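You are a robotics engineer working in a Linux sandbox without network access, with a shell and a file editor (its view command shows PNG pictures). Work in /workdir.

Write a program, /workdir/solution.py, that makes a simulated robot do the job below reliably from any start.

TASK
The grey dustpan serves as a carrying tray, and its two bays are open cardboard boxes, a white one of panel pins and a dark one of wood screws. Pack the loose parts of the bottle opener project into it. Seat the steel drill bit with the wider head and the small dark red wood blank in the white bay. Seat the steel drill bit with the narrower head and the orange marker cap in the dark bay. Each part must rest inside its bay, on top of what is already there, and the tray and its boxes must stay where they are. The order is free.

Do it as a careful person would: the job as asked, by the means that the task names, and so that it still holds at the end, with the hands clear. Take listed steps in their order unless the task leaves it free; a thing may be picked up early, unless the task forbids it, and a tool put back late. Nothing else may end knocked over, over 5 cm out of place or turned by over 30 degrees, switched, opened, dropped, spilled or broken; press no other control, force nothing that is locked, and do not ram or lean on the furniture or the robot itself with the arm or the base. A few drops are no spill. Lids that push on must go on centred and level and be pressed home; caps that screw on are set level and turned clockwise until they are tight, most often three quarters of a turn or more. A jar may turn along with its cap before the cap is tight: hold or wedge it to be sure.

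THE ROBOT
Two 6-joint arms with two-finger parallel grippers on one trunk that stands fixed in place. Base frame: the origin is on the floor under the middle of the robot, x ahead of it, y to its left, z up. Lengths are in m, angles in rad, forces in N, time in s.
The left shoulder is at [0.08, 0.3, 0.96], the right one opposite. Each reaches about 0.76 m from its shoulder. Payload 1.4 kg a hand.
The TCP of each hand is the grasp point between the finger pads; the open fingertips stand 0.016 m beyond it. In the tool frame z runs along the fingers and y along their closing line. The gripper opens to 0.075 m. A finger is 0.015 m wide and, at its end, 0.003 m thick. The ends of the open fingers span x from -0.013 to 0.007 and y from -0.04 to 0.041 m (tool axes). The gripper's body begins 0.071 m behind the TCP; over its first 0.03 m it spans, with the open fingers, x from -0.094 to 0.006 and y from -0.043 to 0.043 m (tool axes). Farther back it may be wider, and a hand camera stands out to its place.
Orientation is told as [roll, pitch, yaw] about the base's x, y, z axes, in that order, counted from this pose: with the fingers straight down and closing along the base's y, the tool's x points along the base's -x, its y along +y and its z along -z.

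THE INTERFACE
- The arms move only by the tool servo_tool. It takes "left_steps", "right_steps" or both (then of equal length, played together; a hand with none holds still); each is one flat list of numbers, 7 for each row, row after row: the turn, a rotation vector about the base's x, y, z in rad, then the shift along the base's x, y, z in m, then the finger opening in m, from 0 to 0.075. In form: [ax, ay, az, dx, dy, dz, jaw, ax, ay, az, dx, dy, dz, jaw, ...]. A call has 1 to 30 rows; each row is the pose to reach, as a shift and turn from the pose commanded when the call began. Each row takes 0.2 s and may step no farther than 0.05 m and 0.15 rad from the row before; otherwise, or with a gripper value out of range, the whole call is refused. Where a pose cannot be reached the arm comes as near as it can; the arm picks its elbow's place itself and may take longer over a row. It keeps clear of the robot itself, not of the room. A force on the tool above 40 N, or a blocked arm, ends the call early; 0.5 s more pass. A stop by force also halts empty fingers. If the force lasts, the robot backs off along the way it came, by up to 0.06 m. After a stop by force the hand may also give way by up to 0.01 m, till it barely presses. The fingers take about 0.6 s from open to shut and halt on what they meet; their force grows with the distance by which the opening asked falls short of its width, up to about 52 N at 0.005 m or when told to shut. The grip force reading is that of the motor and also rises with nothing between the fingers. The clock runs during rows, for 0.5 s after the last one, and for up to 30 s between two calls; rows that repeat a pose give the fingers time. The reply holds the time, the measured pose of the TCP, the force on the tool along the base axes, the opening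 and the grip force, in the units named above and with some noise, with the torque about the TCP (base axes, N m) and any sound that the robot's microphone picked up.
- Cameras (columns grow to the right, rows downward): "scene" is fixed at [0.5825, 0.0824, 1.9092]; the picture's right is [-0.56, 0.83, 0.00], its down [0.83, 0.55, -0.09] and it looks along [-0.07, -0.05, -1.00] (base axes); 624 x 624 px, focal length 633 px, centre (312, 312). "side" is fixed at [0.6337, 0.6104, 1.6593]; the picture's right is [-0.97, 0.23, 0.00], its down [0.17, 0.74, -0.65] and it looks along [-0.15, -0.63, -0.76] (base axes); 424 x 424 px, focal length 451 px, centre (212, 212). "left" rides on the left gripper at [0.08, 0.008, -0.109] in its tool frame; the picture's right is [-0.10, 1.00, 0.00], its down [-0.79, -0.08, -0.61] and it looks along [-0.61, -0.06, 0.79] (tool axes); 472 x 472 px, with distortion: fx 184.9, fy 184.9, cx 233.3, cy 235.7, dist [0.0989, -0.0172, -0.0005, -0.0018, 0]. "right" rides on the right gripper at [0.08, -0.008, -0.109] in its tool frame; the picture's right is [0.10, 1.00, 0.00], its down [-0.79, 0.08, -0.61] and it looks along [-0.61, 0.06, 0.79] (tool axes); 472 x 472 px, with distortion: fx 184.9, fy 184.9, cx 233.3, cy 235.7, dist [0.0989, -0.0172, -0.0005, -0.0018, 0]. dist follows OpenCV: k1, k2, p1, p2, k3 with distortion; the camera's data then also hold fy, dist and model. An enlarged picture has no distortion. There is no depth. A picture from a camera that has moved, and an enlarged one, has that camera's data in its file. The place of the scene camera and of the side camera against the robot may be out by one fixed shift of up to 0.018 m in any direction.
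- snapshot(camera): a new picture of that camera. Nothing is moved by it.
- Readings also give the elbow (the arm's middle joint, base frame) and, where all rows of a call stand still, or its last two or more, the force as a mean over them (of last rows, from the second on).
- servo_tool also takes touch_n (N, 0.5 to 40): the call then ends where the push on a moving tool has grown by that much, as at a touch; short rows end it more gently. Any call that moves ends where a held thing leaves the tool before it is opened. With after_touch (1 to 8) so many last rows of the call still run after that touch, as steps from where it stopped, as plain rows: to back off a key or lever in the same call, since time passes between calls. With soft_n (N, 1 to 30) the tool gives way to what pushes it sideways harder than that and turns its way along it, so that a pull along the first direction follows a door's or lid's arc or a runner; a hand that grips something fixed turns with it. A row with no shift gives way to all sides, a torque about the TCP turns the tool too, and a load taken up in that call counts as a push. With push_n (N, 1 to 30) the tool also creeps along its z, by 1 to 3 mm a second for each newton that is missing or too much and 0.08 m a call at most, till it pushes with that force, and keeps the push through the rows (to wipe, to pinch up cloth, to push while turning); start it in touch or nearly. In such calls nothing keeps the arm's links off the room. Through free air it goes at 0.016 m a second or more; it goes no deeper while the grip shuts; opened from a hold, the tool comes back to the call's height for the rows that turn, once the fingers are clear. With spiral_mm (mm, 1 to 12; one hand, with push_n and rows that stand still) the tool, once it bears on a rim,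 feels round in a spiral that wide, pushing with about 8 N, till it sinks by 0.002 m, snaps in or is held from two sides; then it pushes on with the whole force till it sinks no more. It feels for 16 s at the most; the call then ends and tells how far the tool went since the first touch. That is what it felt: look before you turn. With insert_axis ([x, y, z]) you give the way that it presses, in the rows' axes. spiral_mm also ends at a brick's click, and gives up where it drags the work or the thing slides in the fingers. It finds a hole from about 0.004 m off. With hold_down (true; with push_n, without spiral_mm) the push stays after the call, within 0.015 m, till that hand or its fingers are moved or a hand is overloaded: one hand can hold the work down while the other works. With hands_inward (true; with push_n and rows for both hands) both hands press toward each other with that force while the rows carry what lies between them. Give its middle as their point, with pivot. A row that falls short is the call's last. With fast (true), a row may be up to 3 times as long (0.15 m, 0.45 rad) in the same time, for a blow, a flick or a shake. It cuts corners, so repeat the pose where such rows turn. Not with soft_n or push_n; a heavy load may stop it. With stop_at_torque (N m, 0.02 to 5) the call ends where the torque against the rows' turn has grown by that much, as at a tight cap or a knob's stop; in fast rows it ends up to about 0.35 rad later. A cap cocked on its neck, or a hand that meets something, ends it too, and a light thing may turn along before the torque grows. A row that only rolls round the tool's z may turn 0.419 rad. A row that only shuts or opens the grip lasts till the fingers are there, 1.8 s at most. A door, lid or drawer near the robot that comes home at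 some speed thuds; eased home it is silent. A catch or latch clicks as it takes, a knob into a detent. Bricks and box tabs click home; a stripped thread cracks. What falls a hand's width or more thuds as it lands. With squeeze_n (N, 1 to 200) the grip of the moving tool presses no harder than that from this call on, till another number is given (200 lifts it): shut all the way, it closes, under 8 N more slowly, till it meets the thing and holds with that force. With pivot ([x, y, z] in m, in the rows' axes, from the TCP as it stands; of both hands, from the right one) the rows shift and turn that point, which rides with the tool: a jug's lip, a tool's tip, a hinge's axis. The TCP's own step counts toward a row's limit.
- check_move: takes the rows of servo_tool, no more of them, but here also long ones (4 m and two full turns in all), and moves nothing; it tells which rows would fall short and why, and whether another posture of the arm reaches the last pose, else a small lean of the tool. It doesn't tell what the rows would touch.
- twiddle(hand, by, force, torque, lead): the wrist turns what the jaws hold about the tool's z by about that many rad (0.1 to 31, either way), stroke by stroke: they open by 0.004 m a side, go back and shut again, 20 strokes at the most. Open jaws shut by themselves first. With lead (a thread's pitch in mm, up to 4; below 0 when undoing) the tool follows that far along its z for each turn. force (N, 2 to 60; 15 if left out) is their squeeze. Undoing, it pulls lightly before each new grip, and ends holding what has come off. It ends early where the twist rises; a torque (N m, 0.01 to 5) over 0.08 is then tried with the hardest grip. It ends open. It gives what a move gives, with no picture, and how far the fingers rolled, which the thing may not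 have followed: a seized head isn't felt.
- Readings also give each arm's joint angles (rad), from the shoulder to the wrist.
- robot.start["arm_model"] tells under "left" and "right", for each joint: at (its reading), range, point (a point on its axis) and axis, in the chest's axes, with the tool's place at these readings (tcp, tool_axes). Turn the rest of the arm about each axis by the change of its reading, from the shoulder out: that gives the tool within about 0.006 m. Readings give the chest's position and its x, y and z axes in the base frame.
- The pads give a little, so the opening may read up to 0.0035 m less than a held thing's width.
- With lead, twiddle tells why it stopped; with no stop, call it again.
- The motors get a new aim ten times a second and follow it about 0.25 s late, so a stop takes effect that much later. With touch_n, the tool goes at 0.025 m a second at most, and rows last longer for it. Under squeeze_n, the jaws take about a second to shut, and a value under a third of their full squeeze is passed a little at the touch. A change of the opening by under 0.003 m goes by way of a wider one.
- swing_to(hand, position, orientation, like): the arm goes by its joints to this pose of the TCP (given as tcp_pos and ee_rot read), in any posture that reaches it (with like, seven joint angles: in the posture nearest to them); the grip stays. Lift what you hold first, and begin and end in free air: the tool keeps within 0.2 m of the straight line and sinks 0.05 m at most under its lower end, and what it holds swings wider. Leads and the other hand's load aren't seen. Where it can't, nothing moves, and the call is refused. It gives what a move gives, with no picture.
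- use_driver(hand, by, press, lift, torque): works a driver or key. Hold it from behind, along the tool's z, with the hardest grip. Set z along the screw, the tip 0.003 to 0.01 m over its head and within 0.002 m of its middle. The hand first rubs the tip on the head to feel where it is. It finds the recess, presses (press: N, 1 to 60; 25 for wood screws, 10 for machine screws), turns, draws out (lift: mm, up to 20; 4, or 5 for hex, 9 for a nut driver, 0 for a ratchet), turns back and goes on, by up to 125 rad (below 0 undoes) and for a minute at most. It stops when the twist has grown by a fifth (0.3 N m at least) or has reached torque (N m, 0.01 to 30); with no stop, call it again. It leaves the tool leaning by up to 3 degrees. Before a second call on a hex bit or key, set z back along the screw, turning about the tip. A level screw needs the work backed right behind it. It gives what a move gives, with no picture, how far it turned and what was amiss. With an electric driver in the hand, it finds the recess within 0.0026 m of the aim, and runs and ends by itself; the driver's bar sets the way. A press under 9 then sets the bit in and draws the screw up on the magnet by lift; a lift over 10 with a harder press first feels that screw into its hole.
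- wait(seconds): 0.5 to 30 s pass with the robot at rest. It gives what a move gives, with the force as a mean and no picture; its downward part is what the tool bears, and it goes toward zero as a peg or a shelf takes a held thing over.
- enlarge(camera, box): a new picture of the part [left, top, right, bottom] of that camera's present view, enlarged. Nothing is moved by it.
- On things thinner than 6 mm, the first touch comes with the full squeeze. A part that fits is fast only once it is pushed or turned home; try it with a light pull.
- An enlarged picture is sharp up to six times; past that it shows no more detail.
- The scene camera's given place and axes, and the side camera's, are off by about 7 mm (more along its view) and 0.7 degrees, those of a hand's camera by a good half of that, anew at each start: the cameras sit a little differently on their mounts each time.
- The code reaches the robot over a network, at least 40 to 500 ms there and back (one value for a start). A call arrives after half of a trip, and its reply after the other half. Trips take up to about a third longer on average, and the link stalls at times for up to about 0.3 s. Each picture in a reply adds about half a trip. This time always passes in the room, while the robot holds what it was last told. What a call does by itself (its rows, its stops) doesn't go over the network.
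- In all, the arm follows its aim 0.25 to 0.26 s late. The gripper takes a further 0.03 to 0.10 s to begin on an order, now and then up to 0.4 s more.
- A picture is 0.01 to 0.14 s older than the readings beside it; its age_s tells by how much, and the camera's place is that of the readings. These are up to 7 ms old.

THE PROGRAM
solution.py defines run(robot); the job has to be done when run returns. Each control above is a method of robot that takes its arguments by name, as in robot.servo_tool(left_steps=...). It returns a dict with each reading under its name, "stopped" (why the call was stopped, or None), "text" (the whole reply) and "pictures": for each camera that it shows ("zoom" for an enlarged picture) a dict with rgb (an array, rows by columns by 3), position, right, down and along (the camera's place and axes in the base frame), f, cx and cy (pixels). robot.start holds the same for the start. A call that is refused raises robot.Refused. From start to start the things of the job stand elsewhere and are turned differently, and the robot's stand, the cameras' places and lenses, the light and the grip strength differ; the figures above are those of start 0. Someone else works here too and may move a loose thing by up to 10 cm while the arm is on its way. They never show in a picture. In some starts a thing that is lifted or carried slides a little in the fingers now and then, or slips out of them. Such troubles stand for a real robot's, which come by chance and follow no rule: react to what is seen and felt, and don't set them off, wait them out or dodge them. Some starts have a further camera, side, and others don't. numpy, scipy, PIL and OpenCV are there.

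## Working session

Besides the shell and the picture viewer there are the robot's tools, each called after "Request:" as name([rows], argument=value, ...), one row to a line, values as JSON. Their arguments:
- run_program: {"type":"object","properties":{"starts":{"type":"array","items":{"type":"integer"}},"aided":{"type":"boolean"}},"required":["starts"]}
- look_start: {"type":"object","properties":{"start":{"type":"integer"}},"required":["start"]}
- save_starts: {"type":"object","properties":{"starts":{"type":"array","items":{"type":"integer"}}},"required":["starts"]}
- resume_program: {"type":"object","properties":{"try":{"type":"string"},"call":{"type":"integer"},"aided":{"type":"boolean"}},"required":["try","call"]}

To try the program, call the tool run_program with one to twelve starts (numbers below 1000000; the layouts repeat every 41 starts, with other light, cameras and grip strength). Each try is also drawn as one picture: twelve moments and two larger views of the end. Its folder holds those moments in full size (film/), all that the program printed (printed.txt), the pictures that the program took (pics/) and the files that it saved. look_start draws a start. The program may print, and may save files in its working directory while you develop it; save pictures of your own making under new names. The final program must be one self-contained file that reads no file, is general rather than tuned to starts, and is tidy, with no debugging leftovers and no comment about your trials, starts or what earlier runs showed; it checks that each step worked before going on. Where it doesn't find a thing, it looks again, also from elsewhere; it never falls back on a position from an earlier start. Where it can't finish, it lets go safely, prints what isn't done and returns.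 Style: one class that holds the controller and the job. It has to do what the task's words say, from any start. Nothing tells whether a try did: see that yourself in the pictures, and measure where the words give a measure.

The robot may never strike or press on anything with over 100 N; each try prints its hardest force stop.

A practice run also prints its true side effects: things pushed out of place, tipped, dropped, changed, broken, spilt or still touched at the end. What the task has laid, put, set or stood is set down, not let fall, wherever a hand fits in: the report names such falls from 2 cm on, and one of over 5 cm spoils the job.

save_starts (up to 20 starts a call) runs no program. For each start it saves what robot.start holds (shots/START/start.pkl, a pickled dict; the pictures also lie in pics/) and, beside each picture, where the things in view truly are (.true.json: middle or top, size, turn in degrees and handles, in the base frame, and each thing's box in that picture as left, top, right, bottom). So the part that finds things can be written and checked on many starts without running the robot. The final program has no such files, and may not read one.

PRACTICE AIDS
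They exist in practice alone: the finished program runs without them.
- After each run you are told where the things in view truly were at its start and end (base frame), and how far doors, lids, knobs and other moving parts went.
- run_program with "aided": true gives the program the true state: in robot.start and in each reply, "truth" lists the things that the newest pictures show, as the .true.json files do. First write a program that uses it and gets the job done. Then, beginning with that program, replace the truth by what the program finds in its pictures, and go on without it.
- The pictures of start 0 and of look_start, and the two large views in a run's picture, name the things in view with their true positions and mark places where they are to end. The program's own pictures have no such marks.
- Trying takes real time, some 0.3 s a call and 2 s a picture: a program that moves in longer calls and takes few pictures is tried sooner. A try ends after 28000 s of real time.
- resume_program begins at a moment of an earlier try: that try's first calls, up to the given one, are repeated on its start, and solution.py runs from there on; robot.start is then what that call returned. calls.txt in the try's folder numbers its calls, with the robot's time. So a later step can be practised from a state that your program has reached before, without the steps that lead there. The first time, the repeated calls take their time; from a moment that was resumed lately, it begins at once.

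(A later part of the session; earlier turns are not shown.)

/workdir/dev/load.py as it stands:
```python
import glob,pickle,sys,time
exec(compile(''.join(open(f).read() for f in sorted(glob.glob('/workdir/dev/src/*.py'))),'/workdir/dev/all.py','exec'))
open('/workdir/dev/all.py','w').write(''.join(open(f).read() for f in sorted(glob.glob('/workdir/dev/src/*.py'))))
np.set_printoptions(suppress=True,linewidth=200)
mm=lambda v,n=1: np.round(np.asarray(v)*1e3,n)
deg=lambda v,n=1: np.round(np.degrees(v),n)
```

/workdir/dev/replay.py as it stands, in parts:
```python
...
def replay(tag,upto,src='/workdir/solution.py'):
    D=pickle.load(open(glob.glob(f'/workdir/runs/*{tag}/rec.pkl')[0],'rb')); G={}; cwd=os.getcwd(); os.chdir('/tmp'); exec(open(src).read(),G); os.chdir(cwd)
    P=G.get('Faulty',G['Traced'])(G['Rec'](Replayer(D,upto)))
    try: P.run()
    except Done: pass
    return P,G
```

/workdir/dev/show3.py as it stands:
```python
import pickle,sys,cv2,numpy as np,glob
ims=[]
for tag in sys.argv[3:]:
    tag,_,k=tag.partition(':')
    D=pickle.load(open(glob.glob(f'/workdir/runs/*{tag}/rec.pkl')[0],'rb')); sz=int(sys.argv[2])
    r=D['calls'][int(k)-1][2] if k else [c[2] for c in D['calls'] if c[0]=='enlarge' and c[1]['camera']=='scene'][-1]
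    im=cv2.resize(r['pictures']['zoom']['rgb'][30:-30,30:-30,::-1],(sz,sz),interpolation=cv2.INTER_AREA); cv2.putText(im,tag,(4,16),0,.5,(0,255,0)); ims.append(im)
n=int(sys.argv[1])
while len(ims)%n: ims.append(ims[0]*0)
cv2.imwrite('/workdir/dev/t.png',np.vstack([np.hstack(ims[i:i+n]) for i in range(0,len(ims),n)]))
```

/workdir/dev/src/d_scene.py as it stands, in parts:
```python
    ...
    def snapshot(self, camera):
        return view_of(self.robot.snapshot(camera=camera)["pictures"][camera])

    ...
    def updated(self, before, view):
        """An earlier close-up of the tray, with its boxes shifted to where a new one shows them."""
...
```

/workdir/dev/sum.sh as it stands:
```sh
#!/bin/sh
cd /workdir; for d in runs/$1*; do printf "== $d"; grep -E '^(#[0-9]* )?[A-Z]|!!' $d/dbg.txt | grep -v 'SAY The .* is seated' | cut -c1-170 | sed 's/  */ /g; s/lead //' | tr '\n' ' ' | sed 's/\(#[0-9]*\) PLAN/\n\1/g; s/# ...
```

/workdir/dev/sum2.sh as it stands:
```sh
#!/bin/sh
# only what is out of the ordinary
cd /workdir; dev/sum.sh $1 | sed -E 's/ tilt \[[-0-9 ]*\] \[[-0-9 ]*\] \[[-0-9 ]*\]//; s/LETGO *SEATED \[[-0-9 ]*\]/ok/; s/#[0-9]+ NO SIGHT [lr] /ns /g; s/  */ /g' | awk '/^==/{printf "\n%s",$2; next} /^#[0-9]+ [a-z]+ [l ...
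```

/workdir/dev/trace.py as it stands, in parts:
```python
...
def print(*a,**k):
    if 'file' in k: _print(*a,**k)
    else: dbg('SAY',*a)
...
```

Request:
run_program(starts=[335,311,308,325,321,307,340,329,323,328,330,331], aided=false)

```text
start 335: the program ran to its end; ended at 423 s after 252 calls; force stops 0; side effects: none; picture: runs/031_start335/film.png
truly, at the start (base frame, m): 35 mm Forstner bit middle [0.638, 0.108, 0.912], turned -90.0 degrees; box of panel pins middle [0.67, -0.05, 0.93], turned -90.0 degrees; red hardwood blank middle [0.555, 0.103, 0.91], turned -64.0 degrees; 20 mm Forstner bit middle [0.683, -0.281, 0.908], turned -90.0 degrees; box of wood screws middle [0.67, -0.163, 0.93], turned -90.0 degrees; orange marker cap middle [0.571, -0.306, 0.906], turned 0.0 degrees; wax tin lid middle [0.682, 0.35, 0.931], turned -90.0 degrees; black marker cap middle [0.632, -0.474, 0.907], turned -167.0 degrees; dustpan middle [0.632, -0.101, 0.932], turned 0.0 degrees; black marker middle [0.646, -0.532, 0.906], turned -167.0 degrees; cotton rag middle [0.695, 0.558, 0.901], its own corners [[0.582, 0.647, 0.901], [0.604, 0.451, 0.901], [0.801, 0.472, 0.901], [0.779, 0.668, 0.901]], 100% lying open; top tool unit drawer middle [0.759, -0.41, 0.779], slid to 0.0 (shut 0.0, open 0.475); left finish cupboard door middle [0.561, 0.409, 0.511], turned to 0.0 degrees (shut 0.0, open 108.0)
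truly, at the end (base frame, m): 35 mm Forstner bit middle [0.654, -0.053, 0.919], turned -170.0 degrees; box of panel pins middle [0.67, -0.048, 0.93], turned -90.0 degrees; red hardwood blank middle [0.679, -0.033, 0.918], turned -87.0 degrees; 20 mm Forstner bit middle [0.687, -0.164, 0.915], turned 2.0 degrees; box of wood screws middle [0.67, -0.164, 0.93], turned -90.0 degrees; orange marker cap middle [0.651, -0.157, 0.913], turned 171.0 degrees; black marker cap middle [0.632, -0.474, 0.907], turned -167.0 degrees; black marker middle [0.646, -0.532, 0.906], turned -167.0 degrees
truly, parts that move: top tool unit drawer slides from 0 (shut) to 475 (open) mm: 0 at the start, 0 to 0 on the way, 0 at the end; left finish cupboard door turns from 0 (shut) to 108 (open) degrees: 0 at the start, 0 to 0 on the way, 0 at the end; second tool unit drawer slides from 0 (shut) to 475 (open) mm: 0 at the start, 0 to 0 on the way, 0 at the end; right finish cupboard door turns from 0 (shut) to 108 (open) degrees: 0 at the start, 0 to 0 on the way, 0 at the end

start 311: the program ran to its end; ended at 407 s after 265 calls; force stops 0; side effects: none; picture: runs/031_start311/film.png
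truly, at the start (base frame, m): 35 mm Forstner bit middle [0.638, 0.208, 0.912], turned -90.0 degrees; box of panel pins middle [0.67, 0.05, 0.93], turned -90.0 degrees; red hardwood blank middle [0.836, 0.277, 0.91], turned 88.0 degrees; 20 mm Forstner bit middle [0.683, -0.181, 0.908], turned -90.0 degrees; box of wood screws middle [0.67, -0.063, 0.93], turned -90.0 degrees; orange marker cap middle [0.571, -0.206, 0.906], turned 0.0 degrees; black marker cap middle [0.632, -0.374, 0.907], turned -167.0 degrees; black marker middle [0.646, -0.432, 0.906], turned -167.0 degrees; wax tin middle [0.682, 0.45, 0.916], turned -90.0 degrees; wax tin lid middle [0.682, 0.45, 0.931], turned -90.0 degrees; top tool unit drawer middle [0.759, -0.31, 0.779], slid to 0.0 (shut 0.0, open 0.475); dustpan middle [0.632, -0.001, 0.932], turned 0.0 degrees; right finish cupboard door middle [0.561, 0.171, 0.511], turned to 0.0 degrees (shut 0.0, open 108.0); second tool unit drawer middle [0.759, -0.31, 0.635], slid to 0.0 (shut 0.0, open 0.475)
truly, at the end (base frame, m): 35 mm Forstner bit middle [0.687, 0.045, 0.919], turned -145.0 degrees; box of panel pins middle [0.669, 0.047, 0.93], turned -90.0 degrees; red hardwood blank middle [0.663, 0.043, 0.918], turned 91.0 degrees; 20 mm Forstner bit middle [0.694, -0.063, 0.915], turned 0.0 degrees; box of wood screws middle [0.671, -0.065, 0.93], turned -89.0 degrees; orange marker cap middle [0.675, -0.062, 0.914], turned 7.0 degrees; black marker cap middle [0.632, -0.374, 0.907], turned -167.0 degrees; black marker middle [0.646, -0.432, 0.906], turned -167.0 degrees; wax tin lid middle [0.682, 0.45, 0.931], turned -90.0 degrees; wax tin middle [0.682, 0.45, 0.916], turned -90.0 degrees
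truly, parts that move: top tool unit drawer slides from 0 (shut) to 475 (open) mm: 0 at the start, 0 to 0 on the way, 0 at the end; right finish cupboard door turns from 0 (shut) to 108 (open) degrees: 0 at the start, 0 to 0 on the way, 0 at the end; second tool unit drawer slides from 0 (shut) to 475 (open) mm: 0 at the start, 0 to 0 on the way, 0 at the end

start 308: the program ran to its end; ended at 389 s after 268 calls; force stops 0; side effects: none; picture: runs/031_start308/film.png
truly, at the start (base frame, m): 35 mm Forstner bit middle [0.638, 0.208, 0.912], turned -90.0 degrees; box of panel pins middle [0.67, 0.05, 0.93], turned -90.0 degrees; red hardwood blank middle [0.782, 0.256, 0.91], turned 41.0 degrees; 20 mm Forstner bit middle [0.683, -0.181, 0.908], turned -90.0 degrees; box of wood screws middle [0.67, -0.063, 0.93], turned -90.0 degrees; orange marker cap middle [0.571, -0.206, 0.906], turned 0.0 degrees; black marker cap middle [0.632, -0.374, 0.907], turned -167.0 degrees; black marker middle [0.646, -0.432, 0.906], turned -167.0 degrees; wax tin middle [0.682, 0.45, 0.916], turned -90.0 degrees; wax tin lid middle [0.682, 0.45, 0.931], turned -90.0 degrees; top tool unit drawer middle [0.759, -0.31, 0.779], slid to 0.0 (shut 0.0, open 0.475); dustpan middle [0.632, -0.001, 0.932], turned 0.0 degrees; right finish cupboard door middle [0.561, 0.171, 0.511], turned to 0.0 degrees (shut 0.0, open 108.0); second tool unit drawer middle [0.759, -0.31, 0.635], slid to 0.0 (shut 0.0, open 0.475)
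truly, at the end (base frame, m): 35 mm Forstner bit middle [0.679, 0.042, 0.919], turned -96.0 degrees; box of panel pins middle [0.67, 0.049, 0.93], turned -90.0 degrees; red hardwood blank middle [0.657, 0.04, 0.918], turned 89.0 degrees; 20 mm Forstner bit middle [0.69, -0.056, 0.915], turned 151.0 degrees; box of wood screws middle [0.67, -0.063, 0.93], turned -90.0 degrees; orange marker cap middle [0.675, -0.054, 0.914], turned -5.0 degrees; black marker cap middle [0.632, -0.374, 0.907], turned -167.0 degrees; black marker middle [0.646, -0.432, 0.906], turned -167.0 degrees; wax tin lid middle [0.682, 0.45, 0.931], turned -90.0 degrees; wax tin middle [0.682, 0.45, 0.916], turned -90.0 degrees
truly, parts that move: top tool unit drawer slides from 0 (shut) to 475 (open) mm: 0 at the start, 0 to 0 on the way, 0 at the end; right finish cupboard door turns from 0 (shut) to 108 (open) degrees: 0 at the start, 0 to 0 on the way, 0 at the end; second tool unit drawer slides from 0 (shut) to 475 (open) mm: 0 at the start, 0 to 0 on the way, 0 at the end

start 325: the program ran to its end; ended at 505 s after 281 calls; force stops 0; side effects: none; picture: runs/031_start325/film.png
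truly, at the start (base frame, m): 35 mm Forstner bit middle [0.638, 0.158, 0.912], turned -90.0 degrees; box of panel pins middle [0.67, 0.0, 0.93], turned -90.0 degrees; red hardwood blank middle [0.782, 0.188, 0.91], turned -140.0 degrees; 20 mm Forstner bit middle [0.683, -0.231, 0.908], turned -90.0 degrees; box of wood screws middle [0.67, -0.113, 0.93], turned -90.0 degrees; orange marker cap middle [0.571, -0.256, 0.906], turned 0.0 degrees; black marker cap middle [0.632, -0.424, 0.907], turned -167.0 degrees; wax tin middle [0.682, 0.4, 0.916], turned -90.0 degrees; wax tin lid middle [0.682, 0.4, 0.931], turned -90.0 degrees; black marker middle [0.646, -0.482, 0.906], turned -167.0 degrees; dustpan middle [0.632, -0.051, 0.932], turned 0.0 degrees; top tool unit drawer middle [0.759, -0.36, 0.779], slid to 0.0 (shut 0.0, open 0.475); cotton rag middle [0.695, 0.608, 0.901], its own corners [[0.582, 0.697, 0.901], [0.604, 0.501, 0.901], [0.801, 0.522, 0.901], [0.779, 0.718, 0.901]], 100% lying open; left finish cupboard door middle [0.561, 0.459, 0.511], turned to 0.0 degrees (shut 0.0, open 108.0); second tool unit drawer middle [0.759, -0.36, 0.635], slid to 0.0 (shut 0.0, open 0.475); right finish cupboard door middle [0.561, 0.121, 0.511], turned to 0.0 degrees (shut 0.0, open 108.0)
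truly, at the end (base frame, m): 35 mm Forstner bit middle [0.653, 0.004, 0.919], turned -167.0 degrees; box of panel pins middle [0.669, 0.001, 0.93], turned -90.0 degrees; red hardwood blank middle [0.674, 0.012, 0.917], turned -71.0 degrees; 20 mm Forstner bit middle [0.693, -0.117, 0.915], turned -7.0 degrees; box of wood screws middle [0.67, -0.114, 0.93], turned -90.0 degrees; orange marker cap middle [0.678, -0.109, 0.914], turned -11.0 degrees; black marker cap middle [0.632, -0.424, 0.907], turned -167.0 degrees; black marker middle [0.646, -0.482, 0.906], turned -167.0 degrees; wax tin lid middle [0.682, 0.4, 0.931], turned -90.0 degrees; wax tin middle [0.682, 0.4, 0.916], turned -90.0 degrees
truly, parts that move: top tool unit drawer slides from 0 (shut) to 475 (open) mm: 0 at the start, 0 to 0 on the way, 0 at the end; left finish cupboard door turns from 0 (shut) to 108 (open) degrees: 0 at the start, 0 to 0 on the way, 0 at the end; second tool unit drawer slides from 0 (shut) to 475 (open) mm: 0 at the start, 0 to 0 on the way, 0 at the end; right finish cupboard door turns from 0 (shut) to 108 (open) degrees: 0 at the start, 0 to 0 on the way, 0 at the end

start 321: the program ran to its end; ended at 1067 s after 478 calls; force stops 0; side effects: none; picture: runs/031_start321/film.png
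truly, at the start (base frame, m): 35 mm Forstner bit middle [0.638, 0.158, 0.912], turned -90.0 degrees; box of panel pins middle [0.67, 0.0, 0.93], turned -90.0 degrees; red hardwood blank middle [0.678, 0.277, 0.91], turned -120.0 degrees; 20 mm Forstner bit middle [0.683, -0.231, 0.908], turned -90.0 degrees; box of wood screws middle [0.67, -0.113, 0.93], turned -90.0 degrees; orange marker cap middle [0.571, -0.256, 0.906], turned 0.0 degrees; black marker cap middle [0.632, -0.424, 0.907], turned -167.0 degrees; wax tin middle [0.682, 0.4, 0.916], turned -90.0 degrees; wax tin lid middle [0.682, 0.4, 0.931], turned -90.0 degrees; black marker middle [0.646, -0.482, 0.906], turned -167.0 degrees; dustpan middle [0.632, -0.051, 0.932], turned 0.0 degrees; top tool unit drawer middle [0.759, -0.36, 0.779], slid to 0.0 (shut 0.0, open 0.475); cotton rag middle [0.695, 0.608, 0.901], its own corners [[0.582, 0.697, 0.901], [0.604, 0.501, 0.901], [0.801, 0.522, 0.901], [0.779, 0.718, 0.901]], 100% lying open; left finish cupboard door middle [0.561, 0.459, 0.511], turned to 0.0 degrees (shut 0.0, open 108.0); second tool unit drawer middle [0.759, -0.36, 0.635], slid to 0.0 (shut 0.0, open 0.475); right finish cupboard door middle [0.561, 0.121, 0.511], turned to 0.0 degrees (shut 0.0, open 108.0)
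truly, at the end (base frame, m): 35 mm Forstner bit middle [0.677, 0.01, 0.919], turned 157.0 degrees; box of panel pins middle [0.67, 0.002, 0.93], turned -91.0 degrees; red hardwood blank middle [0.653, 0.011, 0.918], turned -87.0 degrees; 20 mm Forstner bit middle [0.686, -0.114, 0.915], turned -1.0 degrees; box of wood screws middle [0.67, -0.114, 0.93], turned -89.0 degrees; orange marker cap middle [0.651, -0.107, 0.913], turned -178.0 degrees; black marker cap middle [0.632, -0.424, 0.907], turned -167.0 degrees; black marker middle [0.646, -0.482, 0.906], turned -167.0 degrees; wax tin lid middle [0.682, 0.4, 0.931], turned -90.0 degrees; wax tin middle [0.682, 0.4, 0.916], turned -90.0 degrees
truly, parts that move: top tool unit drawer slides from 0 (shut) to 475 (open) mm: 0 at the start, 0 to 0 on the way, 0 at the end; left finish cupboard door turns from 0 (shut) to 108 (open) degrees: 0 at the start, 0 to 0 on the way, 0 at the end; second tool unit drawer slides from 0 (shut) to 475 (open) mm: 0 at the start, 0 to 0 on the way, 0 at the end; right finish cupboard door turns from 0 (shut) to 108 (open) degrees: 0 at the start, 0 to 0 on the way, 0 at the end

start 307: the program ran to its end; ended at 566 s after 363 calls; force stops 0; side effects: none; picture: runs/031_start307/film.png
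truly, at the start (base frame, m): 35 mm Forstner bit middle [0.588, 0.108, 0.912], turned -90.0 degrees; box of panel pins middle [0.62, -0.05, 0.93], turned -90.0 degrees; red hardwood blank middle [0.576, 0.2, 0.91], turned -56.0 degrees; 20 mm Forstner bit middle [0.633, -0.281, 0.908], turned -90.0 degrees; box of wood screws middle [0.62, -0.163, 0.93], turned -90.0 degrees; orange marker cap middle [0.521, -0.306, 0.906], turned 0.0 degrees; wax tin middle [0.632, 0.35, 0.916], turned -90.0 degrees; wax tin lid middle [0.632, 0.35, 0.931], turned -90.0 degrees; black marker cap middle [0.582, -0.474, 0.907], turned -167.0 degrees; dustpan middle [0.582, -0.101, 0.932], turned 0.0 degrees; black marker middle [0.596, -0.532, 0.906], turned -167.0 degrees; top tool unit drawer middle [0.709, -0.41, 0.779], slid to 0.0 (shut 0.0, open 0.475); cotton rag middle [0.645, 0.558, 0.901], its own corners [[0.532, 0.647, 0.901], [0.554, 0.451, 0.901], [0.751, 0.472, 0.901], [0.729, 0.668, 0.901]], 100% lying open; left finish cupboard door middle [0.511, 0.409, 0.511], turned to 0.0 degrees (shut 0.0, open 108.0); second tool unit drawer middle [0.709, -0.41, 0.635], slid to 0.0 (shut 0.0, open 0.475); battery charger middle [0.842, -0.32, 0.92], turned -90.0 degrees
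truly, at the end (base frame, m): 35 mm Forstner bit middle [0.619, -0.052, 0.919], turned 171.0 degrees; box of panel pins middle [0.621, -0.052, 0.93], turned -90.0 degrees; red hardwood blank middle [0.636, -0.048, 0.932], turned -100.0 degrees; 20 mm Forstner bit middle [0.632, -0.168, 0.914], turned 10.0 degrees; box of wood screws middle [0.621, -0.164, 0.93], turned -90.0 degrees; orange marker cap middle [0.647, -0.163, 0.915], turned -1.0 degrees; black marker cap middle [0.582, -0.474, 0.907], turned -167.0 degrees; wax tin lid middle [0.632, 0.35, 0.931], turned -90.0 degrees; wax tin middle [0.632, 0.35, 0.916], turned -90.0 degrees; black marker middle [0.596, -0.532, 0.906], turned -167.0 degrees; cotton rag middle [0.645, 0.558, 0.901], its own corners [[0.532, 0.647, 0.901], [0.554, 0.451, 0.901], [0.751, 0.472, 0.901], [0.729, 0.668, 0.901]], 100% lying open
truly, parts that move: top tool unit drawer slides from 0 (shut) to 475 (open) mm: 0 at the start, 0 to 0 on the way, 0 at the end; left finish cupboard door turns from 0 (shut) to 108 (open) degrees: 0 at the start, 0 to 0 on the way, 0 at the end; second tool unit drawer slides from 0 (shut) to 475 (open) mm: 0 at the start, 0 to 0 on the way, 0 at the end; right finish cupboard door turns from 0 (shut) to 108 (open) degrees: 0 at the start, 0 to 0 on the way, 0 at the end

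start 340: the program ran to its end; ended at 466 s after 259 calls; force stops 0; side effects: none; picture: runs/031_start340/film.png
truly, at the start (base frame, m): 35 mm Forstner bit middle [0.588, 0.108, 0.912], turned -90.0 degrees; box of panel pins middle [0.62, -0.05, 0.93], turned -90.0 degrees; red hardwood blank middle [0.726, 0.238, 0.91], turned 179.0 degrees; 20 mm Forstner bit middle [0.633, -0.281, 0.908], turned -90.0 degrees; box of wood screws middle [0.62, -0.163, 0.93], turned -90.0 degrees; orange marker cap middle [0.521, -0.306, 0.906], turned 0.0 degrees; wax tin middle [0.632, 0.35, 0.916], turned -90.0 degrees; wax tin lid middle [0.632, 0.35, 0.931], turned -90.0 degrees; black marker cap middle [0.582, -0.474, 0.907], turned -167.0 degrees; dustpan middle [0.582, -0.101, 0.932], turned 0.0 degrees; black marker middle [0.596, -0.532, 0.906], turned -167.0 degrees; top tool unit drawer middle [0.709, -0.41, 0.779], slid to 0.0 (shut 0.0, open 0.475); cotton rag middle [0.645, 0.558, 0.901], its own corners [[0.532, 0.647, 0.901], [0.554, 0.451, 0.901], [0.751, 0.472, 0.901], [0.729, 0.668, 0.901]], 100% lying open; left finish cupboard door middle [0.511, 0.409, 0.511], turned to 0.0 degrees (shut 0.0, open 108.0); second tool unit drawer middle [0.709, -0.41, 0.635], slid to 0.0 (shut 0.0, open 0.475); battery charger middle [0.842, -0.32, 0.92], turned -90.0 degrees
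truly, at the end (base frame, m): 35 mm Forstner bit middle [0.637, -0.045, 0.919], turned 143.0 degrees; box of panel pins middle [0.62, -0.05, 0.93], turned -90.0 degrees; red hardwood blank middle [0.613, -0.033, 0.918], turned 86.0 degrees; 20 mm Forstner bit middle [0.624, -0.17, 0.915], turned -161.0 degrees; box of wood screws middle [0.62, -0.163, 0.93], turned -90.0 degrees; orange marker cap middle [0.644, -0.159, 0.915], turned 0.0 degrees; black marker cap middle [0.582, -0.474, 0.907], turned -167.0 degrees; wax tin lid middle [0.632, 0.35, 0.931], turned -90.0 degrees; wax tin middle [0.632, 0.35, 0.916], turned -90.0 degrees; black marker middle [0.596, -0.532, 0.906], turned -167.0 degrees; cotton rag middle [0.645, 0.558, 0.901], its own corners [[0.532, 0.647, 0.901], [0.554, 0.451, 0.901], [0.751, 0.472, 0.901], [0.729, 0.668, 0.901]], 100% lying open; dustpan middle [0.582, -0.101, 0.932], turned 0.0 degrees
truly, parts that move: top tool unit drawer slides from 0 (shut) to 475 (open) mm: 0 at the start, 0 to 0 on the way, 0 at the end; left finish cupboard door turns from 0 (shut) to 108 (open) degrees: 0 at the start, 0 to 0 on the way, 0 at the end; second tool unit drawer slides from 0 (shut) to 475 (open) mm: 0 at the start, 0 to 0 on the way, 0 at the end; right finish cupboard door turns from 0 (shut) to 108 (open) degrees: 0 at the start, 0 to 0 on the way, 0 at the end

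start 329: the program ran to its end; ended at 409 s after 260 calls; force stops 0; side effects: none; picture: runs/031_start329/film.png
truly, at the start (base frame, m): 35 mm Forstner bit middle [0.588, 0.108, 0.912], turned -90.0 degrees; box of panel pins middle [0.62, -0.05, 0.93], turned -90.0 degrees; red hardwood blank middle [0.597, 0.193, 0.91], turned 71.0 degrees; 20 mm Forstner bit middle [0.633, -0.281, 0.908], turned -90.0 degrees; box of wood screws middle [0.62, -0.163, 0.93], turned -90.0 degrees; orange marker cap middle [0.521, -0.306, 0.906], turned 0.0 degrees; wax tin middle [0.632, 0.35, 0.916], turned -90.0 degrees; wax tin lid middle [0.632, 0.35, 0.931], turned -90.0 degrees; black marker cap middle [0.582, -0.474, 0.907], turned -167.0 degrees; dustpan middle [0.582, -0.101, 0.932], turned 0.0 degrees; black marker middle [0.596, -0.532, 0.906], turned -167.0 degrees; top tool unit drawer middle [0.709, -0.41, 0.779], slid to 0.0 (shut 0.0, open 0.475); cotton rag middle [0.645, 0.558, 0.901], its own corners [[0.532, 0.647, 0.901], [0.554, 0.451, 0.901], [0.751, 0.472, 0.901], [0.729, 0.668, 0.901]], 100% lying open; left finish cupboard door middle [0.511, 0.409, 0.511], turned to 0.0 degrees (shut 0.0, open 108.0); second tool unit drawer middle [0.709, -0.41, 0.635], slid to 0.0 (shut 0.0, open 0.475); battery charger middle [0.842, -0.32, 0.92], turned -90.0 degrees
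truly, at the end (base frame, m): 35 mm Forstner bit middle [0.618, -0.04, 0.919], turned 165.0 degrees; box of panel pins middle [0.62, -0.048, 0.93], turned -90.0 degrees; red hardwood blank middle [0.637, -0.036, 0.923], turned 89.0 degrees; 20 mm Forstner bit middle [0.613, -0.171, 0.914], turned -162.0 degrees; box of wood screws middle [0.621, -0.163, 0.93], turned -90.0 degrees; orange marker cap middle [0.636, -0.161, 0.913], turned -2.0 degrees; black marker cap middle [0.582, -0.474, 0.907], turned -167.0 degrees; wax tin lid middle [0.632, 0.35, 0.931], turned -90.0 degrees; wax tin middle [0.632, 0.35, 0.916], turned -90.0 degrees; black marker middle [0.596, -0.532, 0.906], turned -167.0 degrees; cotton rag middle [0.645, 0.558, 0.901], its own corners [[0.532, 0.647, 0.901], [0.554, 0.451, 0.901], [0.751, 0.472, 0.901], [0.729, 0.668, 0.901]], 100% lying open; dustpan middle [0.582, -0.101, 0.932], turned 0.0 degrees
truly, parts that move: top tool unit drawer slides from 0 (shut) to 475 (open) mm: 0 at the start, 0 to 0 on the way, 0 at the end; left finish cupboard door turns from 0 (shut) to 108 (open) degrees: 0 at the start, 0 to 0 on the way, 0 at the end; second tool unit drawer slides from 0 (shut) to 475 (open) mm: 0 at the start, 0 to 0 on the way, 0 at the end; right finish cupboard door turns from 0 (shut) to 108 (open) degrees: 0 at the start, 0 to 0 on the way, 0 at the end

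start 323: the program ran to its end; ended at 274 s after 203 calls; force stops 0; side effects: none; picture: runs/031_start323/film.png
truly, at the start (base frame, m): 35 mm Forstner bit middle [0.588, 0.158, 0.912], turned -90.0 degrees; box of panel pins middle [0.62, 0.0, 0.93], turned -90.0 degrees; red hardwood blank middle [0.694, 0.174, 0.91], turned -4.0 degrees; 20 mm Forstner bit middle [0.633, -0.231, 0.908], turned -90.0 degrees; box of wood screws middle [0.62, -0.113, 0.93], turned -90.0 degrees; orange marker cap middle [0.521, -0.256, 0.906], turned 0.0 degrees; black marker cap middle [0.582, -0.424, 0.907], turned -167.0 degrees; wax tin middle [0.632, 0.4, 0.916], turned -90.0 degrees; wax tin lid middle [0.632, 0.4, 0.931], turned -90.0 degrees; black marker middle [0.596, -0.482, 0.906], turned -167.0 degrees; dustpan middle [0.582, -0.051, 0.932], turned 0.0 degrees; top tool unit drawer middle [0.709, -0.36, 0.779], slid to 0.0 (shut 0.0, open 0.475); cotton rag middle [0.645, 0.608, 0.901], its own corners [[0.532, 0.697, 0.901], [0.554, 0.501, 0.901], [0.751, 0.522, 0.901], [0.729, 0.718, 0.901]], 100% lying open; second tool unit drawer middle [0.709, -0.36, 0.635], slid to 0.0 (shut 0.0, open 0.475); left finish cupboard door middle [0.511, 0.459, 0.511], turned to 0.0 degrees (shut 0.0, open 108.0); right finish cupboard door middle [0.511, 0.121, 0.511], turned to 0.0 degrees (shut 0.0, open 108.0)
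truly, at the end (base frame, m): 35 mm Forstner bit middle [0.633, -0.001, 0.919], turned -10.0 degrees; box of panel pins middle [0.621, 0.0, 0.93], turned -90.0 degrees; red hardwood blank middle [0.609, -0.014, 0.918], turned -86.0 degrees; 20 mm Forstner bit middle [0.626, -0.118, 0.914], turned -151.0 degrees; box of wood screws middle [0.62, -0.113, 0.93], turned -90.0 degrees; orange marker cap middle [0.645, -0.107, 0.913], turned 180.0 degrees; black marker cap middle [0.582, -0.424, 0.907], turned -167.0 degrees; black marker middle [0.596, -0.482, 0.906], turned -167.0 degrees; wax tin lid middle [0.632, 0.4, 0.931], turned -90.0 degrees; wax tin middle [0.632, 0.4, 0.916], turned -90.0 degrees; cotton rag middle [0.645, 0.608, 0.901], its own corners [[0.532, 0.697, 0.901], [0.554, 0.501, 0.901], [0.751, 0.522, 0.901], [0.729, 0.718, 0.901]], 100% lying open
truly, parts that move: top tool unit drawer slides from 0 (shut) to 475 (open) mm: 0 at the start, 0 to 0 on the way, 0 at the end; second tool unit drawer slides from 0 (shut) to 475 (open) mm: 0 at the start, 0 to 0 on the way, 0 at the end; left finish cupboard door turns from 0 (shut) to 108 (open) degrees: 0 at the start, 0 to 0 on the way, 0 at the end; right finish cupboard door turns from 0 (shut) to 108 (open) degrees: 0 at the start, 0 to 0 on the way, 0 at the end

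start 328: the program ran to its end; ended at 331 s after 203 calls; force stops 0; side effects: none; picture: runs/031_start328/film.png
truly, at the start (base frame, m): 35 mm Forstner bit middle [0.638, 0.208, 0.912], turned -90.0 degrees; box of panel pins middle [0.67, 0.05, 0.93], turned -90.0 degrees; red hardwood blank middle [0.674, 0.327, 0.91], turned 24.0 degrees; 20 mm Forstner bit middle [0.683, -0.181, 0.908], turned -90.0 degrees; box of wood screws middle [0.67, -0.063, 0.93], turned -90.0 degrees; orange marker cap middle [0.571, -0.206, 0.906], turned 0.0 degrees; black marker cap middle [0.632, -0.374, 0.907], turned -167.0 degrees; black marker middle [0.646, -0.432, 0.906], turned -167.0 degrees; wax tin middle [0.682, 0.45, 0.916], turned -90.0 degrees; wax tin lid middle [0.682, 0.45, 0.931], turned -90.0 degrees; top tool unit drawer middle [0.759, -0.31, 0.779], slid to 0.0 (shut 0.0, open 0.475); dustpan middle [0.632, -0.001, 0.932], turned 0.0 degrees; right finish cupboard door middle [0.561, 0.171, 0.511], turned to 0.0 degrees (shut 0.0, open 108.0); second tool unit drawer middle [0.759, -0.31, 0.635], slid to 0.0 (shut 0.0, open 0.475)
truly, at the end (base frame, m): 35 mm Forstner bit middle [0.678, 0.041, 0.919], turned -150.0 degrees; box of panel pins middle [0.67, 0.05, 0.93], turned -90.0 degrees; red hardwood blank middle [0.688, 0.036, 0.932], turned -90.0 degrees; 20 mm Forstner bit middle [0.693, -0.06, 0.915], turned -13.0 degrees; box of wood screws middle [0.669, -0.062, 0.93], turned -90.0 degrees; orange marker cap middle [0.676, -0.054, 0.914], turned 6.0 degrees; black marker cap middle [0.632, -0.374, 0.907], turned -167.0 degrees; black marker middle [0.646, -0.432, 0.906], turned -167.0 degrees; wax tin lid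 middle [0.682, 0.45, 0.931], turned -90.0 degrees; wax tin middle [0.682, 0.45, 0.916], turned -90.0 degrees
truly, parts that move: top tool unit drawer slides from 0 (shut) to 475 (open) mm: 0 at the start, 0 to 0 on the way, 0 at the end; right finish cupboard door turns from 0 (shut) to 108 (open) degrees: 0 at the start, 0 to 0 on the way, 0 at the end; second tool unit drawer slides from 0 (shut) to 475 (open) mm: 0 at the start, 0 to 0 on the way, 0 at the end

start 330: the program ran to its end; ended at 312 s after 210 calls; force stops 0; side effects: none; picture: runs/031_start330/film.png
truly, at the start (base frame, m): 35 mm Forstner bit middle [0.538, 0.208, 0.912], turned -90.0 degrees; box of panel pins middle [0.57, 0.05, 0.93], turned -90.0 degrees; red hardwood blank middle [0.507, 0.314, 0.91], turned 59.0 degrees; 20 mm Forstner bit middle [0.583, -0.181, 0.908], turned -90.0 degrees; box of wood screws middle [0.57, -0.063, 0.93], turned -90.0 degrees; orange marker cap middle [0.471, -0.206, 0.906], turned 0.0 degrees; black marker cap middle [0.532, -0.374, 0.907], turned -167.0 degrees; black marker middle [0.546, -0.432, 0.906], turned -167.0 degrees; wax tin middle [0.582, 0.45, 0.916], turned -90.0 degrees; wax tin lid middle [0.582, 0.45, 0.931], turned -90.0 degrees; top tool unit drawer middle [0.659, -0.31, 0.779], slid to 0.0 (shut 0.0, open 0.475); dustpan middle [0.532, -0.001, 0.932], turned 0.0 degrees; right finish cupboard door middle [0.461, 0.171, 0.511], turned to 0.0 degrees (shut 0.0, open 108.0); second tool unit drawer middle [0.659, -0.31, 0.635], slid to 0.0 (shut 0.0, open 0.475)
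truly, at the end (base frame, m): 35 mm Forstner bit middle [0.591, 0.056, 0.919], turned 2.0 degrees; box of panel pins middle [0.572, 0.051, 0.93], turned -91.0 degrees; red hardwood blank middle [0.563, 0.072, 0.918], turned -100.0 degrees; 20 mm Forstner bit middle [0.594, -0.059, 0.915], turned -5.0 degrees; box of wood screws middle [0.57, -0.063, 0.93], turned -90.0 degrees; orange marker cap middle [0.581, -0.057, 0.913], turned 175.0 degrees; black marker cap middle [0.532, -0.374, 0.907], turned -167.0 degrees; black marker middle [0.546, -0.432, 0.906], turned -167.0 degrees; wax tin lid middle [0.582, 0.45, 0.931], turned -90.0 degrees; wax tin middle [0.582, 0.45, 0.916], turned -90.0 degrees; cotton rag middle [0.595, 0.658, 0.901], its own corners [[0.482, 0.747, 0.901], [0.504, 0.551, 0.901], [0.701, 0.572, 0.901], [0.679, 0.768, 0.901]], 100% lying open; top tool unit drawer middle [0.659, -0.31, 0.779], slid to 0.0 (shut 0.0, open 0.475)
truly, parts that move: top tool unit drawer slides from 0 (shut) to 475 (open) mm: 0 at the start, 0 to 0 on the way, 0 at the end; right finish cupboard door turns from 0 (shut) to 108 (open) degrees: 0 at the start, 0 to 0 on the way, 0 at the end; second tool unit drawer slides from 0 (shut) to 475 (open) mm: 0 at the start, 0 to 0 on the way, 0 at the end

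start 331: the program ran to its end; ended at 346 s after 205 calls; force stops 0; side effects: none; picture: runs/031_start331/film.png
truly, at the start (base frame, m): 35 mm Forstner bit middle [0.488, 0.258, 0.912], turned -90.0 degrees; box of panel pins middle [0.52, 0.1, 0.93], turned -90.0 degrees; red hardwood blank middle [0.698, 0.268, 0.91], turned 26.0 degrees; 20 mm Forstner bit middle [0.533, -0.131, 0.908], turned -90.0 degrees; box of wood screws middle [0.52, -0.013, 0.93], turned -90.0 degrees; orange marker cap middle [0.421, -0.156, 0.906], turned 0.0 degrees; black marker cap middle [0.482, -0.324, 0.907], turned -167.0 degrees; black marker middle [0.496, -0.382, 0.906], turned -167.0 degrees; wax tin middle [0.532, 0.5, 0.916], turned -90.0 degrees; wax tin lid middle [0.532, 0.5, 0.931], turned -90.0 degrees; top tool unit drawer middle [0.609, -0.26, 0.779], slid to 0.0 (shut 0.0, open 0.475); dustpan middle [0.482, 0.049, 0.932], turned 0.0 degrees; second tool unit drawer middle [0.609, -0.26, 0.635], slid to 0.0 (shut 0.0, open 0.475); right finish cupboard door middle [0.411, 0.221, 0.511], turned to 0.0 degrees (shut 0.0, open 108.0)
truly, at the end (base frame, m): 35 mm Forstner bit middle [0.524, 0.107, 0.919], turned 35.0 degrees; box of panel pins middle [0.521, 0.1, 0.93], turned -90.0 degrees; red hardwood blank middle [0.502, 0.116, 0.918], turned -90.0 degrees; 20 mm Forstner bit middle [0.525, -0.006, 0.915], turned 156.0 degrees; box of wood screws middle [0.52, -0.013, 0.93], turned -90.0 degrees; orange marker cap middle [0.546, 0.0, 0.913], turned -180.0 degrees; black marker cap middle [0.482, -0.324, 0.907], turned -167.0 degrees; black marker middle [0.496, -0.382, 0.906], turned -167.0 degrees; wax tin lid middle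 [0.532, 0.5, 0.931], turned -90.0 degrees; wax tin middle [0.532, 0.5, 0.916], turned -90.0 degrees; top tool unit drawer middle [0.609, -0.26, 0.779], slid to 0.0 (shut 0.0, open 0.475); dustpan middle [0.482, 0.049, 0.932], turned 0.0 degrees; cotton rag middle [0.545, 0.708, 0.901], its own corners [[0.432, 0.797, 0.901], [0.454, 0.601, 0.901], [0.651, 0.622, 0.901], [0.629, 0.818, 0.901]], 100% lying open
truly, parts that move: top tool unit drawer slides from 0 (shut) to 475 (open) mm: 0 at the start, 0 to 0 on the way, 0 at the end; second tool unit drawer slides from 0 (shut) to 475 (open) mm: 0 at the start, 0 to 0 on the way, 0 at the end; right finish cupboard door turns from 0 (shut) to 108 (open) degrees: 0 at the start, 0 to 0 on the way, 0 at the end
```

```bash
cd /workdir; dev/sum2.sh 031
```

```text
runs/031_start307
  #43 wide l w10 3 14 #43 TURN 10[-32 -10 103][-38 -17 0] LETGO #83 FOUND wide True [-79 148 913] t99 
  #86 wide l w10 1 8 LETGO #141 FOUND wide True [0 540 913] t99 
  #144 wide l w10 2 8 SAY Setback (wide drill bit): it doesn't lie where it was seen 
  #157 wide l w10 2 8 SAY Setback (wide drill bit): it doesn't lie where it was seen 
  #170 wide l w10 2 8 SAY Setback (wide drill bit): it doesn't lie where it was seen 
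  #183 wide l w10 2 8 SAY Setback (wide drill bit): it doesn't lie where it was seen 
  #196 wood l w56 3 5 ns #235 LEAD [5 -5 22] #236 BLOCKED 8 [6.5] [1 -2 8] ok 
 naw10:1/5 maw13:0/3
  #331 wide l w10 2 8 SAY Setback (wide drill bit): it doesn't lie where it was seen 
  #339 wide l w10 2 8 SAY Setback (wide drill bit): it doesn't lie where it was seen 
  #347 wide l w10 2 8 SAY Setback (wide drill bit): it doesn't lie where it was seen 
  #355 wide l w10 2 8 SAY Setback (wide drill bit): it doesn't lie where it was seen SAY The wide drill bit is NOT known to be seated in the white bay. CPU 140 
runs/031_start308 wiw10:4/11
  #97 wood l w21 7331 12 #97 PULL 15 4.0 [-101 5 0] #111 LEAD [5 0 26] #111 BLOCKED 5 [9.9] [5 0 26] #117 FOUND wood True [36 209 911] t90 
  #119 wood l w21 4176 13 #119 PULL 7 4.0 [-40 2 0] #133 LEAD [5 0 20] #133 BLOCKED 5 [6.8] [5 0 20] #139 FOUND wood True [0 213 911] t90 
 wow56:5/9 naw10:4/11 maw52:4/4
runs/031_start311 wiw10:4/11
  #88 wood l w56 8171 9 #88 PULL 32 51.3 [-110 1 0] #104 LEAD [0 0 20] #104 BLOCKED 4 [11.2] [0 0 20] #110 FOUND wood True [80 230 911] t90 
  #112 wood l w56 38 9 #112 PULL 8 4.0 [-53 0 0] #126 LEAD [8 -1 26] #126 BLOCKED 6 [9.4] [8 -1 26] #132 FOUND wood True [31 232 911] t90 
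 wow56:4/10 naw10:3/10
  #215 mark r w52 3 4 #236 SLID 0.82 2.5 [0] ok CPU 75 
runs/031_start321
  #43 wide l w10 8 16 #43 TURN 14[0 0 -72][-36 4 0] LETGO #77 FOUND wide True [-76 149 913] t99 
  #80 wide l w10 2 13 #80 TURN 13[0 0 -14][-1 1 0] #103 SLID 0.63 3.9 [-1] ok 
 wow56:4/11
  #174 narr r w10 3 10 LETGO #215 FOUND narr False [96 133 912] t96 
  #216 narr l w20 427 22 #216 TURN None SAY Setback (narrow drill bit): there is no safe way to take it #222 LOST narr SAY Setback (narrow drill bit): it isn't to be seen #269 FOUND narr False [114 132 910] t93 
  #270 narr l w20 639 5 #270 TURN None SAY Setback (narrow drill bit): there is no safe way to take it #276 FOUND narr False [112 103 910] t93 
  #277 narr r w20 799 5 #277 TURN None SAY Setback (narrow drill bit): there is no safe way to take it #283 LOST narr SAY Setback (narrow drill bit): it isn't to be seen #330 FOUND narr False [106 133 910] t93 
  #331 narr l w20 759 18 #331 TURN None SAY Setback (narrow drill bit): there is no safe way to take it #337 FOUND narr False [111 131 910] t93 
  #338 narr l w20 625 5 #338 TURN None SAY Setback (narrow drill bit): there is no safe way to take it #344 LOST narr SAY Setback (narrow drill bit): it isn't to be seen #391 LOST narr SAY Setback (narrow drill bit): it isn't to be seen #438 FOUND narr False [111 132 910] t93 
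  #439 mark r w52 3 4 LETGO #478 FOUND narr False [113 130 910] t93 SEATED [8 6 914] SAY The narrow drill bit is NOT known to be seated in the dark bay. CPU 300 
runs/031_start323 wiw10:3/11 wow21:2/10 naw10:1/6 maw13:1/4
runs/031_start325
  #42 wide l w10 5 15 #42 TURN 14[0 0 -72][-34 -4 0] LETGO #75 FOUND wide True [-74 144 913] t99 
  #78 wide l w10 2 9 #93 SLID 0.58 3.8 [1] ok 
  #120 wood l w56 6769 199 #120 PULL 15 4.0 [-109 14 0] #132 LEAD [3 1 20] #132 BLOCKED 4 [11.1] [3 1 20] #138 FOUND wood True [11 205 911] t90 
  #140 wood l w56 43 17 #140 PULL 6 4.0 [-40 5 0] #153 LEAD [6 -1 26] #153 BLOCKED 5 [10.7] [6 -1 26] #159 FOUND wood True [-27 210 911] t90 
 wow56:4/15 naw10:4/8 maw52:3/4
runs/031_start328 wiw10:3/10 wow21:1/11 naw10:6/9 maw52:3/5
runs/031_start329
  #42 wide l w10 3 17 #42 TURN 10[-16 -8 116][-35 67 0] LETGO #77 FOUND wide True [-72 226 913] t99 
 wiw10:1/9
  #128 wood l w56 3 15 #151 SLID 0.79 3.6 [0] ok 
 naw10:1/5 maw13:0/3
runs/031_start330 wiw10:1/6 wow21:1/5 naw10:1/5 maw13:0/3
runs/031_start331 wiw10:1/6
  #90 wood l w21 4 4 #108 SLID 0.64 2.7 [-3] ok 
 naw10:1/4 maw13:0/2
runs/031_start335
  #42 wide l w10 6 24 #42 TURN 21[6 -14 -74][-41 72 -1] LETGO #75 FOUND wide True [-68 231 913] t99 
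  #78 wide l w10 2 17 #78 TURN 18[0 0 -14][17 -2 0] ns ok 
 wow56:4/14 naw10:3/10 maw52:3/4
runs/031_start340
  #42 wide l w10 3 14 #42 TURN 9[0 0 -72][-31 16 0] LETGO #74 FOUND wide True [-72 170 913] t99 
 wiw10:2/8 wow21:2/11 naw10:1/4 maw13:0/2
```

```bash
cd /workdir/dev; cat replay.py; grep -n "#13[5-9]\|#14[0-3]\|#14[6-9]\|^#[4-9] " ../runs/031_start307/dbg.txt; grep -n "#20[5-9]\|#21[0-6]" ../runs/031_start321/dbg.txt; python - <<'E'
import pickle
for tag,rng in (('031_start307',range(136,144)),('031_start321',list(range(168,175))+list(range(208,217)))):
    D=pickle.load(open(f'/workdir/runs/{tag}/rec.pkl','rb'))
    for i in rng:
        c=D['calls'][i-1]
        if c[0]!='servo_tool': print(tag,i,c[0],c[1])
E
```

```text
"replay(tag, upto): the controller's state after that many recorded calls"
import pickle,glob,os,sys
class Done(BaseException): pass
class Replayer:
    class Refused(Exception): pass
    def __init__(s,D,upto): s.start=D['start']; s.C=D['calls'][:upto]; s.i=0
    def __getattr__(s,name):
        def f(**kw):
            if s.i>=len(s.C): raise Done
            n,k,r=s.C[s.i]; s.i+=1; assert n==name,(s.i,n,name); return r
        return f
def replay(tag,upto,src='/workdir/solution.py'):
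    D=pickle.load(open(glob.glob(f'/workdir/runs/*{tag}/rec.pkl')[0],'rb')); G={}; cwd=os.getcwd(); os.chdir('/tmp'); exec(open(src).read(),G); os.chdir(cwd)
    P=G.get('Faulty',G['Traced'])(G['Rec'](Replayer(D,upto)))
    try: P.run()
    except Done: pass
    return P,G
1:#6   fit wide 0.50 [11 -230 913]
2:#7   fit wide 0.62 [-36 159 913]
3:#8   fit wood 0.69 [-48 250 911]
4:#9   fit narr 0.64 [11 -118 908]
58:#139   fit wide 0.52 [11 -230 913] [17.1 -235.5 -7.0] [-125.6]
59:#140   fit wide 0.32 [-346 -451 913] [-340.2 -456.6 -7.0] [23.9]
60:#141   fit wide 0.46 [0 540 913] [6.0 534.2 -7.0] [25.8]
61:#141 FOUND wide True [0 540 913] t99 
62:#142   fit wood 0.71 [-48 250 911] [-0.1 -0.0 0.0] [-0.2]
63:#143   fit narr 0.64 [11 -118 908] [-0.1 0.2 0.0] [-0.1]
67:#147   sight l 0.86 [-0.5 -2.7 -1.5] [-0.8 -0.1 0.2]
68:#147   fit wide 0.24 [-5 536 913] [-5.0 -4.5 0.0] [-160.2]
111:#205   steer 8 [1.6] lead [-2 -3 1] 
112:#206   jaw 15.4 15.3 moved [-0.4 0.6 0.2]
113:#207 LETGO  
114:#212   fit narr 0.38 [-156 522 908] [-162.0 517.5 -7.0] [8.9]
115:#213   fit narr 0.38 [-156 464 908] [-162.1 460.0 -7.0] [6.7]
116:#214   fit narr 0.60 [-32 -330 908] [-37.8 -334.9 -7.0] [-160.4]
117:#215   fit narr 0.41 [-156 380 908] [-162.2 375.5 -7.0] [7.1]
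118:#215 FOUND narr False [96 133 912] t96 
119:#216   fit mark 0.89 [-100 -142 907] [-0.0 -0.0 0.0] [179.9]
120:#216 PLAN narr  l w20 427 22 tilt [60] [-2 2 -9] [-28 -42 -6]
121:#216 TURN None
031_start307 137 snapshot {'camera': 'scene'}
031_start307 138 enlarge {'camera': 'scene', 'box': [185, 162, 385, 362]}
031_start307 139 enlarge {'camera': 'scene', 'box': [306, 138, 412, 244]}
031_start307 140 enlarge {'camera': 'scene', 'box': [514, 170, 624, 280]}
031_start307 141 enlarge {'camera': 'scene', 'box': [0, 486, 138, 624]}
031_start307 142 enlarge {'camera': 'scene', 'box': [124, 372, 250, 498]}
031_start307 143 enlarge {'camera': 'scene', 'box': [305, 138, 411, 244]}
031_start321 171 snapshot {'camera': 'scene'}
031_start321 172 enlarge {'camera': 'scene', 'box': [196, 159, 376, 339]}
031_start321 173 enlarge {'camera': 'scene', 'box': [315, 139, 415, 239]}
031_start321 174 enlarge {'camera': 'scene', 'box': [367, 176, 467, 276]}
031_start321 210 snapshot {'camera': 'scene'}
031_start321 211 enlarge {'camera': 'scene', 'box': [196, 159, 376, 339]}
031_start321 212 enlarge {'camera': 'scene', 'box': [94, 442, 202, 550]}
031_start321 213 enlarge {'camera': 'scene', 'box': [118, 425, 224, 531]}
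031_start321 214 enlarge {'camera': 'scene', 'box': [427, 76, 525, 174]}
031_start321 215 enlarge {'camera': 'scene', 'box': [147, 399, 253, 505]}
031_start321 216 enlarge {'camera': 'scene', 'box': [367, 176, 467, 276]}
```

```bash
cd /workdir/dev; python show3.py 3 480 031_start307:141 031_start321:172 031_start321:211
```

```text
(no output)
```

View /workdir/dev/t.png

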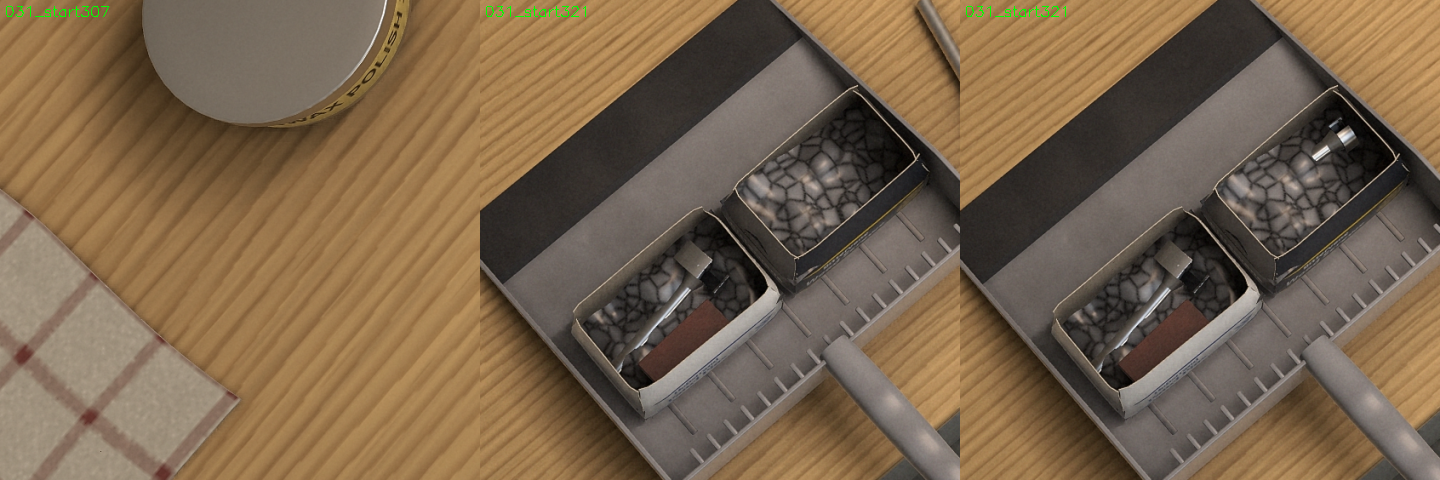

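```bash
cd /workdir/dev; cat > t70.py <<'E'
from replay import *
import cv2,numpy as np,pickle
P,G=replay('031_start321',216)
part=P.parts[2]
D=pickle.load(open('/workdir/runs/031_start321/rec.pkl','rb'))
view=G['view_of'](D['calls'][210][2]['pictures']['zoom'])
upd=P.updated(part.tray_before,view)
ch=G['changes'](view.rgb,upd); sh=G['colours'](view.rgb)['steel']; shown=ch*G['ramp'](G['blur'](sh,3),0,.3)
im=view.rgb.astype(np.uint8)[...,::-1].copy()
for p in G['project'](view,G['placed'](G['surface'](part),part.pos,part.rot)): cv2.circle(im,tuple(int(x) for x in p),1,(0,255,0),-1)
cv2.imwrite('t.png',np.hstack([im,upd.astype(np.uint8)[...,::-1],np.dstack([shown*255]*3).astype(np.uint8)]))
print({k:(b.pos-part.tray_before.bays[k].pos)*1000 for k,b in P.bays.items()})
E
python t70.py 2>&1 | tail -3; cat t51.py
```

```text
{'dark': array([0., 0., 0.]), 'white': array([0., 0., 0.])}
import load,os
from t38 import *
def prepared():
    for f in sorted(glob.glob('ontray_*.pkl')):
        g='/tmp/prep_'+f
        if not os.path.exists(g):
            out=[]
            for c in pickle.load(open(f,'rb')):
                v,b=view_of(c['after']),view_of(c['before']); P=Packer.__new__(Packer); P.tray=P.find_tray(view_of(c['whole'])); P.bays={}; P.bays=b.bays=P.find_bays(b); P.bays={n:P.follow_box(q,v) for n,q in P.bays.items()}
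                out.append(({k:c[k] for k in('name','rel','tilt','tag')},P.tray,P.bays,b.bays))
            pickle.dump(out,open(g,'wb'))
        for c,(_,t,bays,old) in zip(pickle.load(open(f,'rb')),pickle.load(open(g,'rb'))):
            v,b=view_of(c['after']),view_of(c['before']); P=Packer.__new__(Packer); P.tray=t; P.bays=bays; b.bays=old; yield c,P,v,b
if __name__=='__main__':
  got={}; _s=load.search; rest=[]
  def s2(*a): got['r']=_s(*a); return got['r']
  for a in sys.argv[1:]: exec(a,vars(load))
  for c,P,v,b in prepared():
    load.search=s2; part=Record(name=c['name'],tray_before=b,dipped=False,**PARTS[c['name']]); bay=P.bays[part.bay]; got.clear(); P.find_on_tray(part,v); load.search=_s
    if not got: continue
    r=Record(score=-got['r'][1]); r.pos,r.rot=leaning_pose(part,*got['r'][0],P.relief())
    s=P.is_seated(part,r); out=c['rel'][2]>.935 or np.any(np.abs(c['rel'][:2])>[.035,.05])
    if out: print(c['tag'],c['name'][:4],'%.2f'%r.score,'SEATED!'*int(s),mm(r.pos-bay.pos*[1,1,0]-c['rel'],0),90+deg(np.arcsin(r.rot[2,0]),0),c['tilt'])
    else: rest.append((s,round(float(r.score),2)))
  print('false',sorted([b for a,b in rest if not a])[::-1][:8],'right',sorted([b for a,b in rest if a])[::-1][:5],len(rest))
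```

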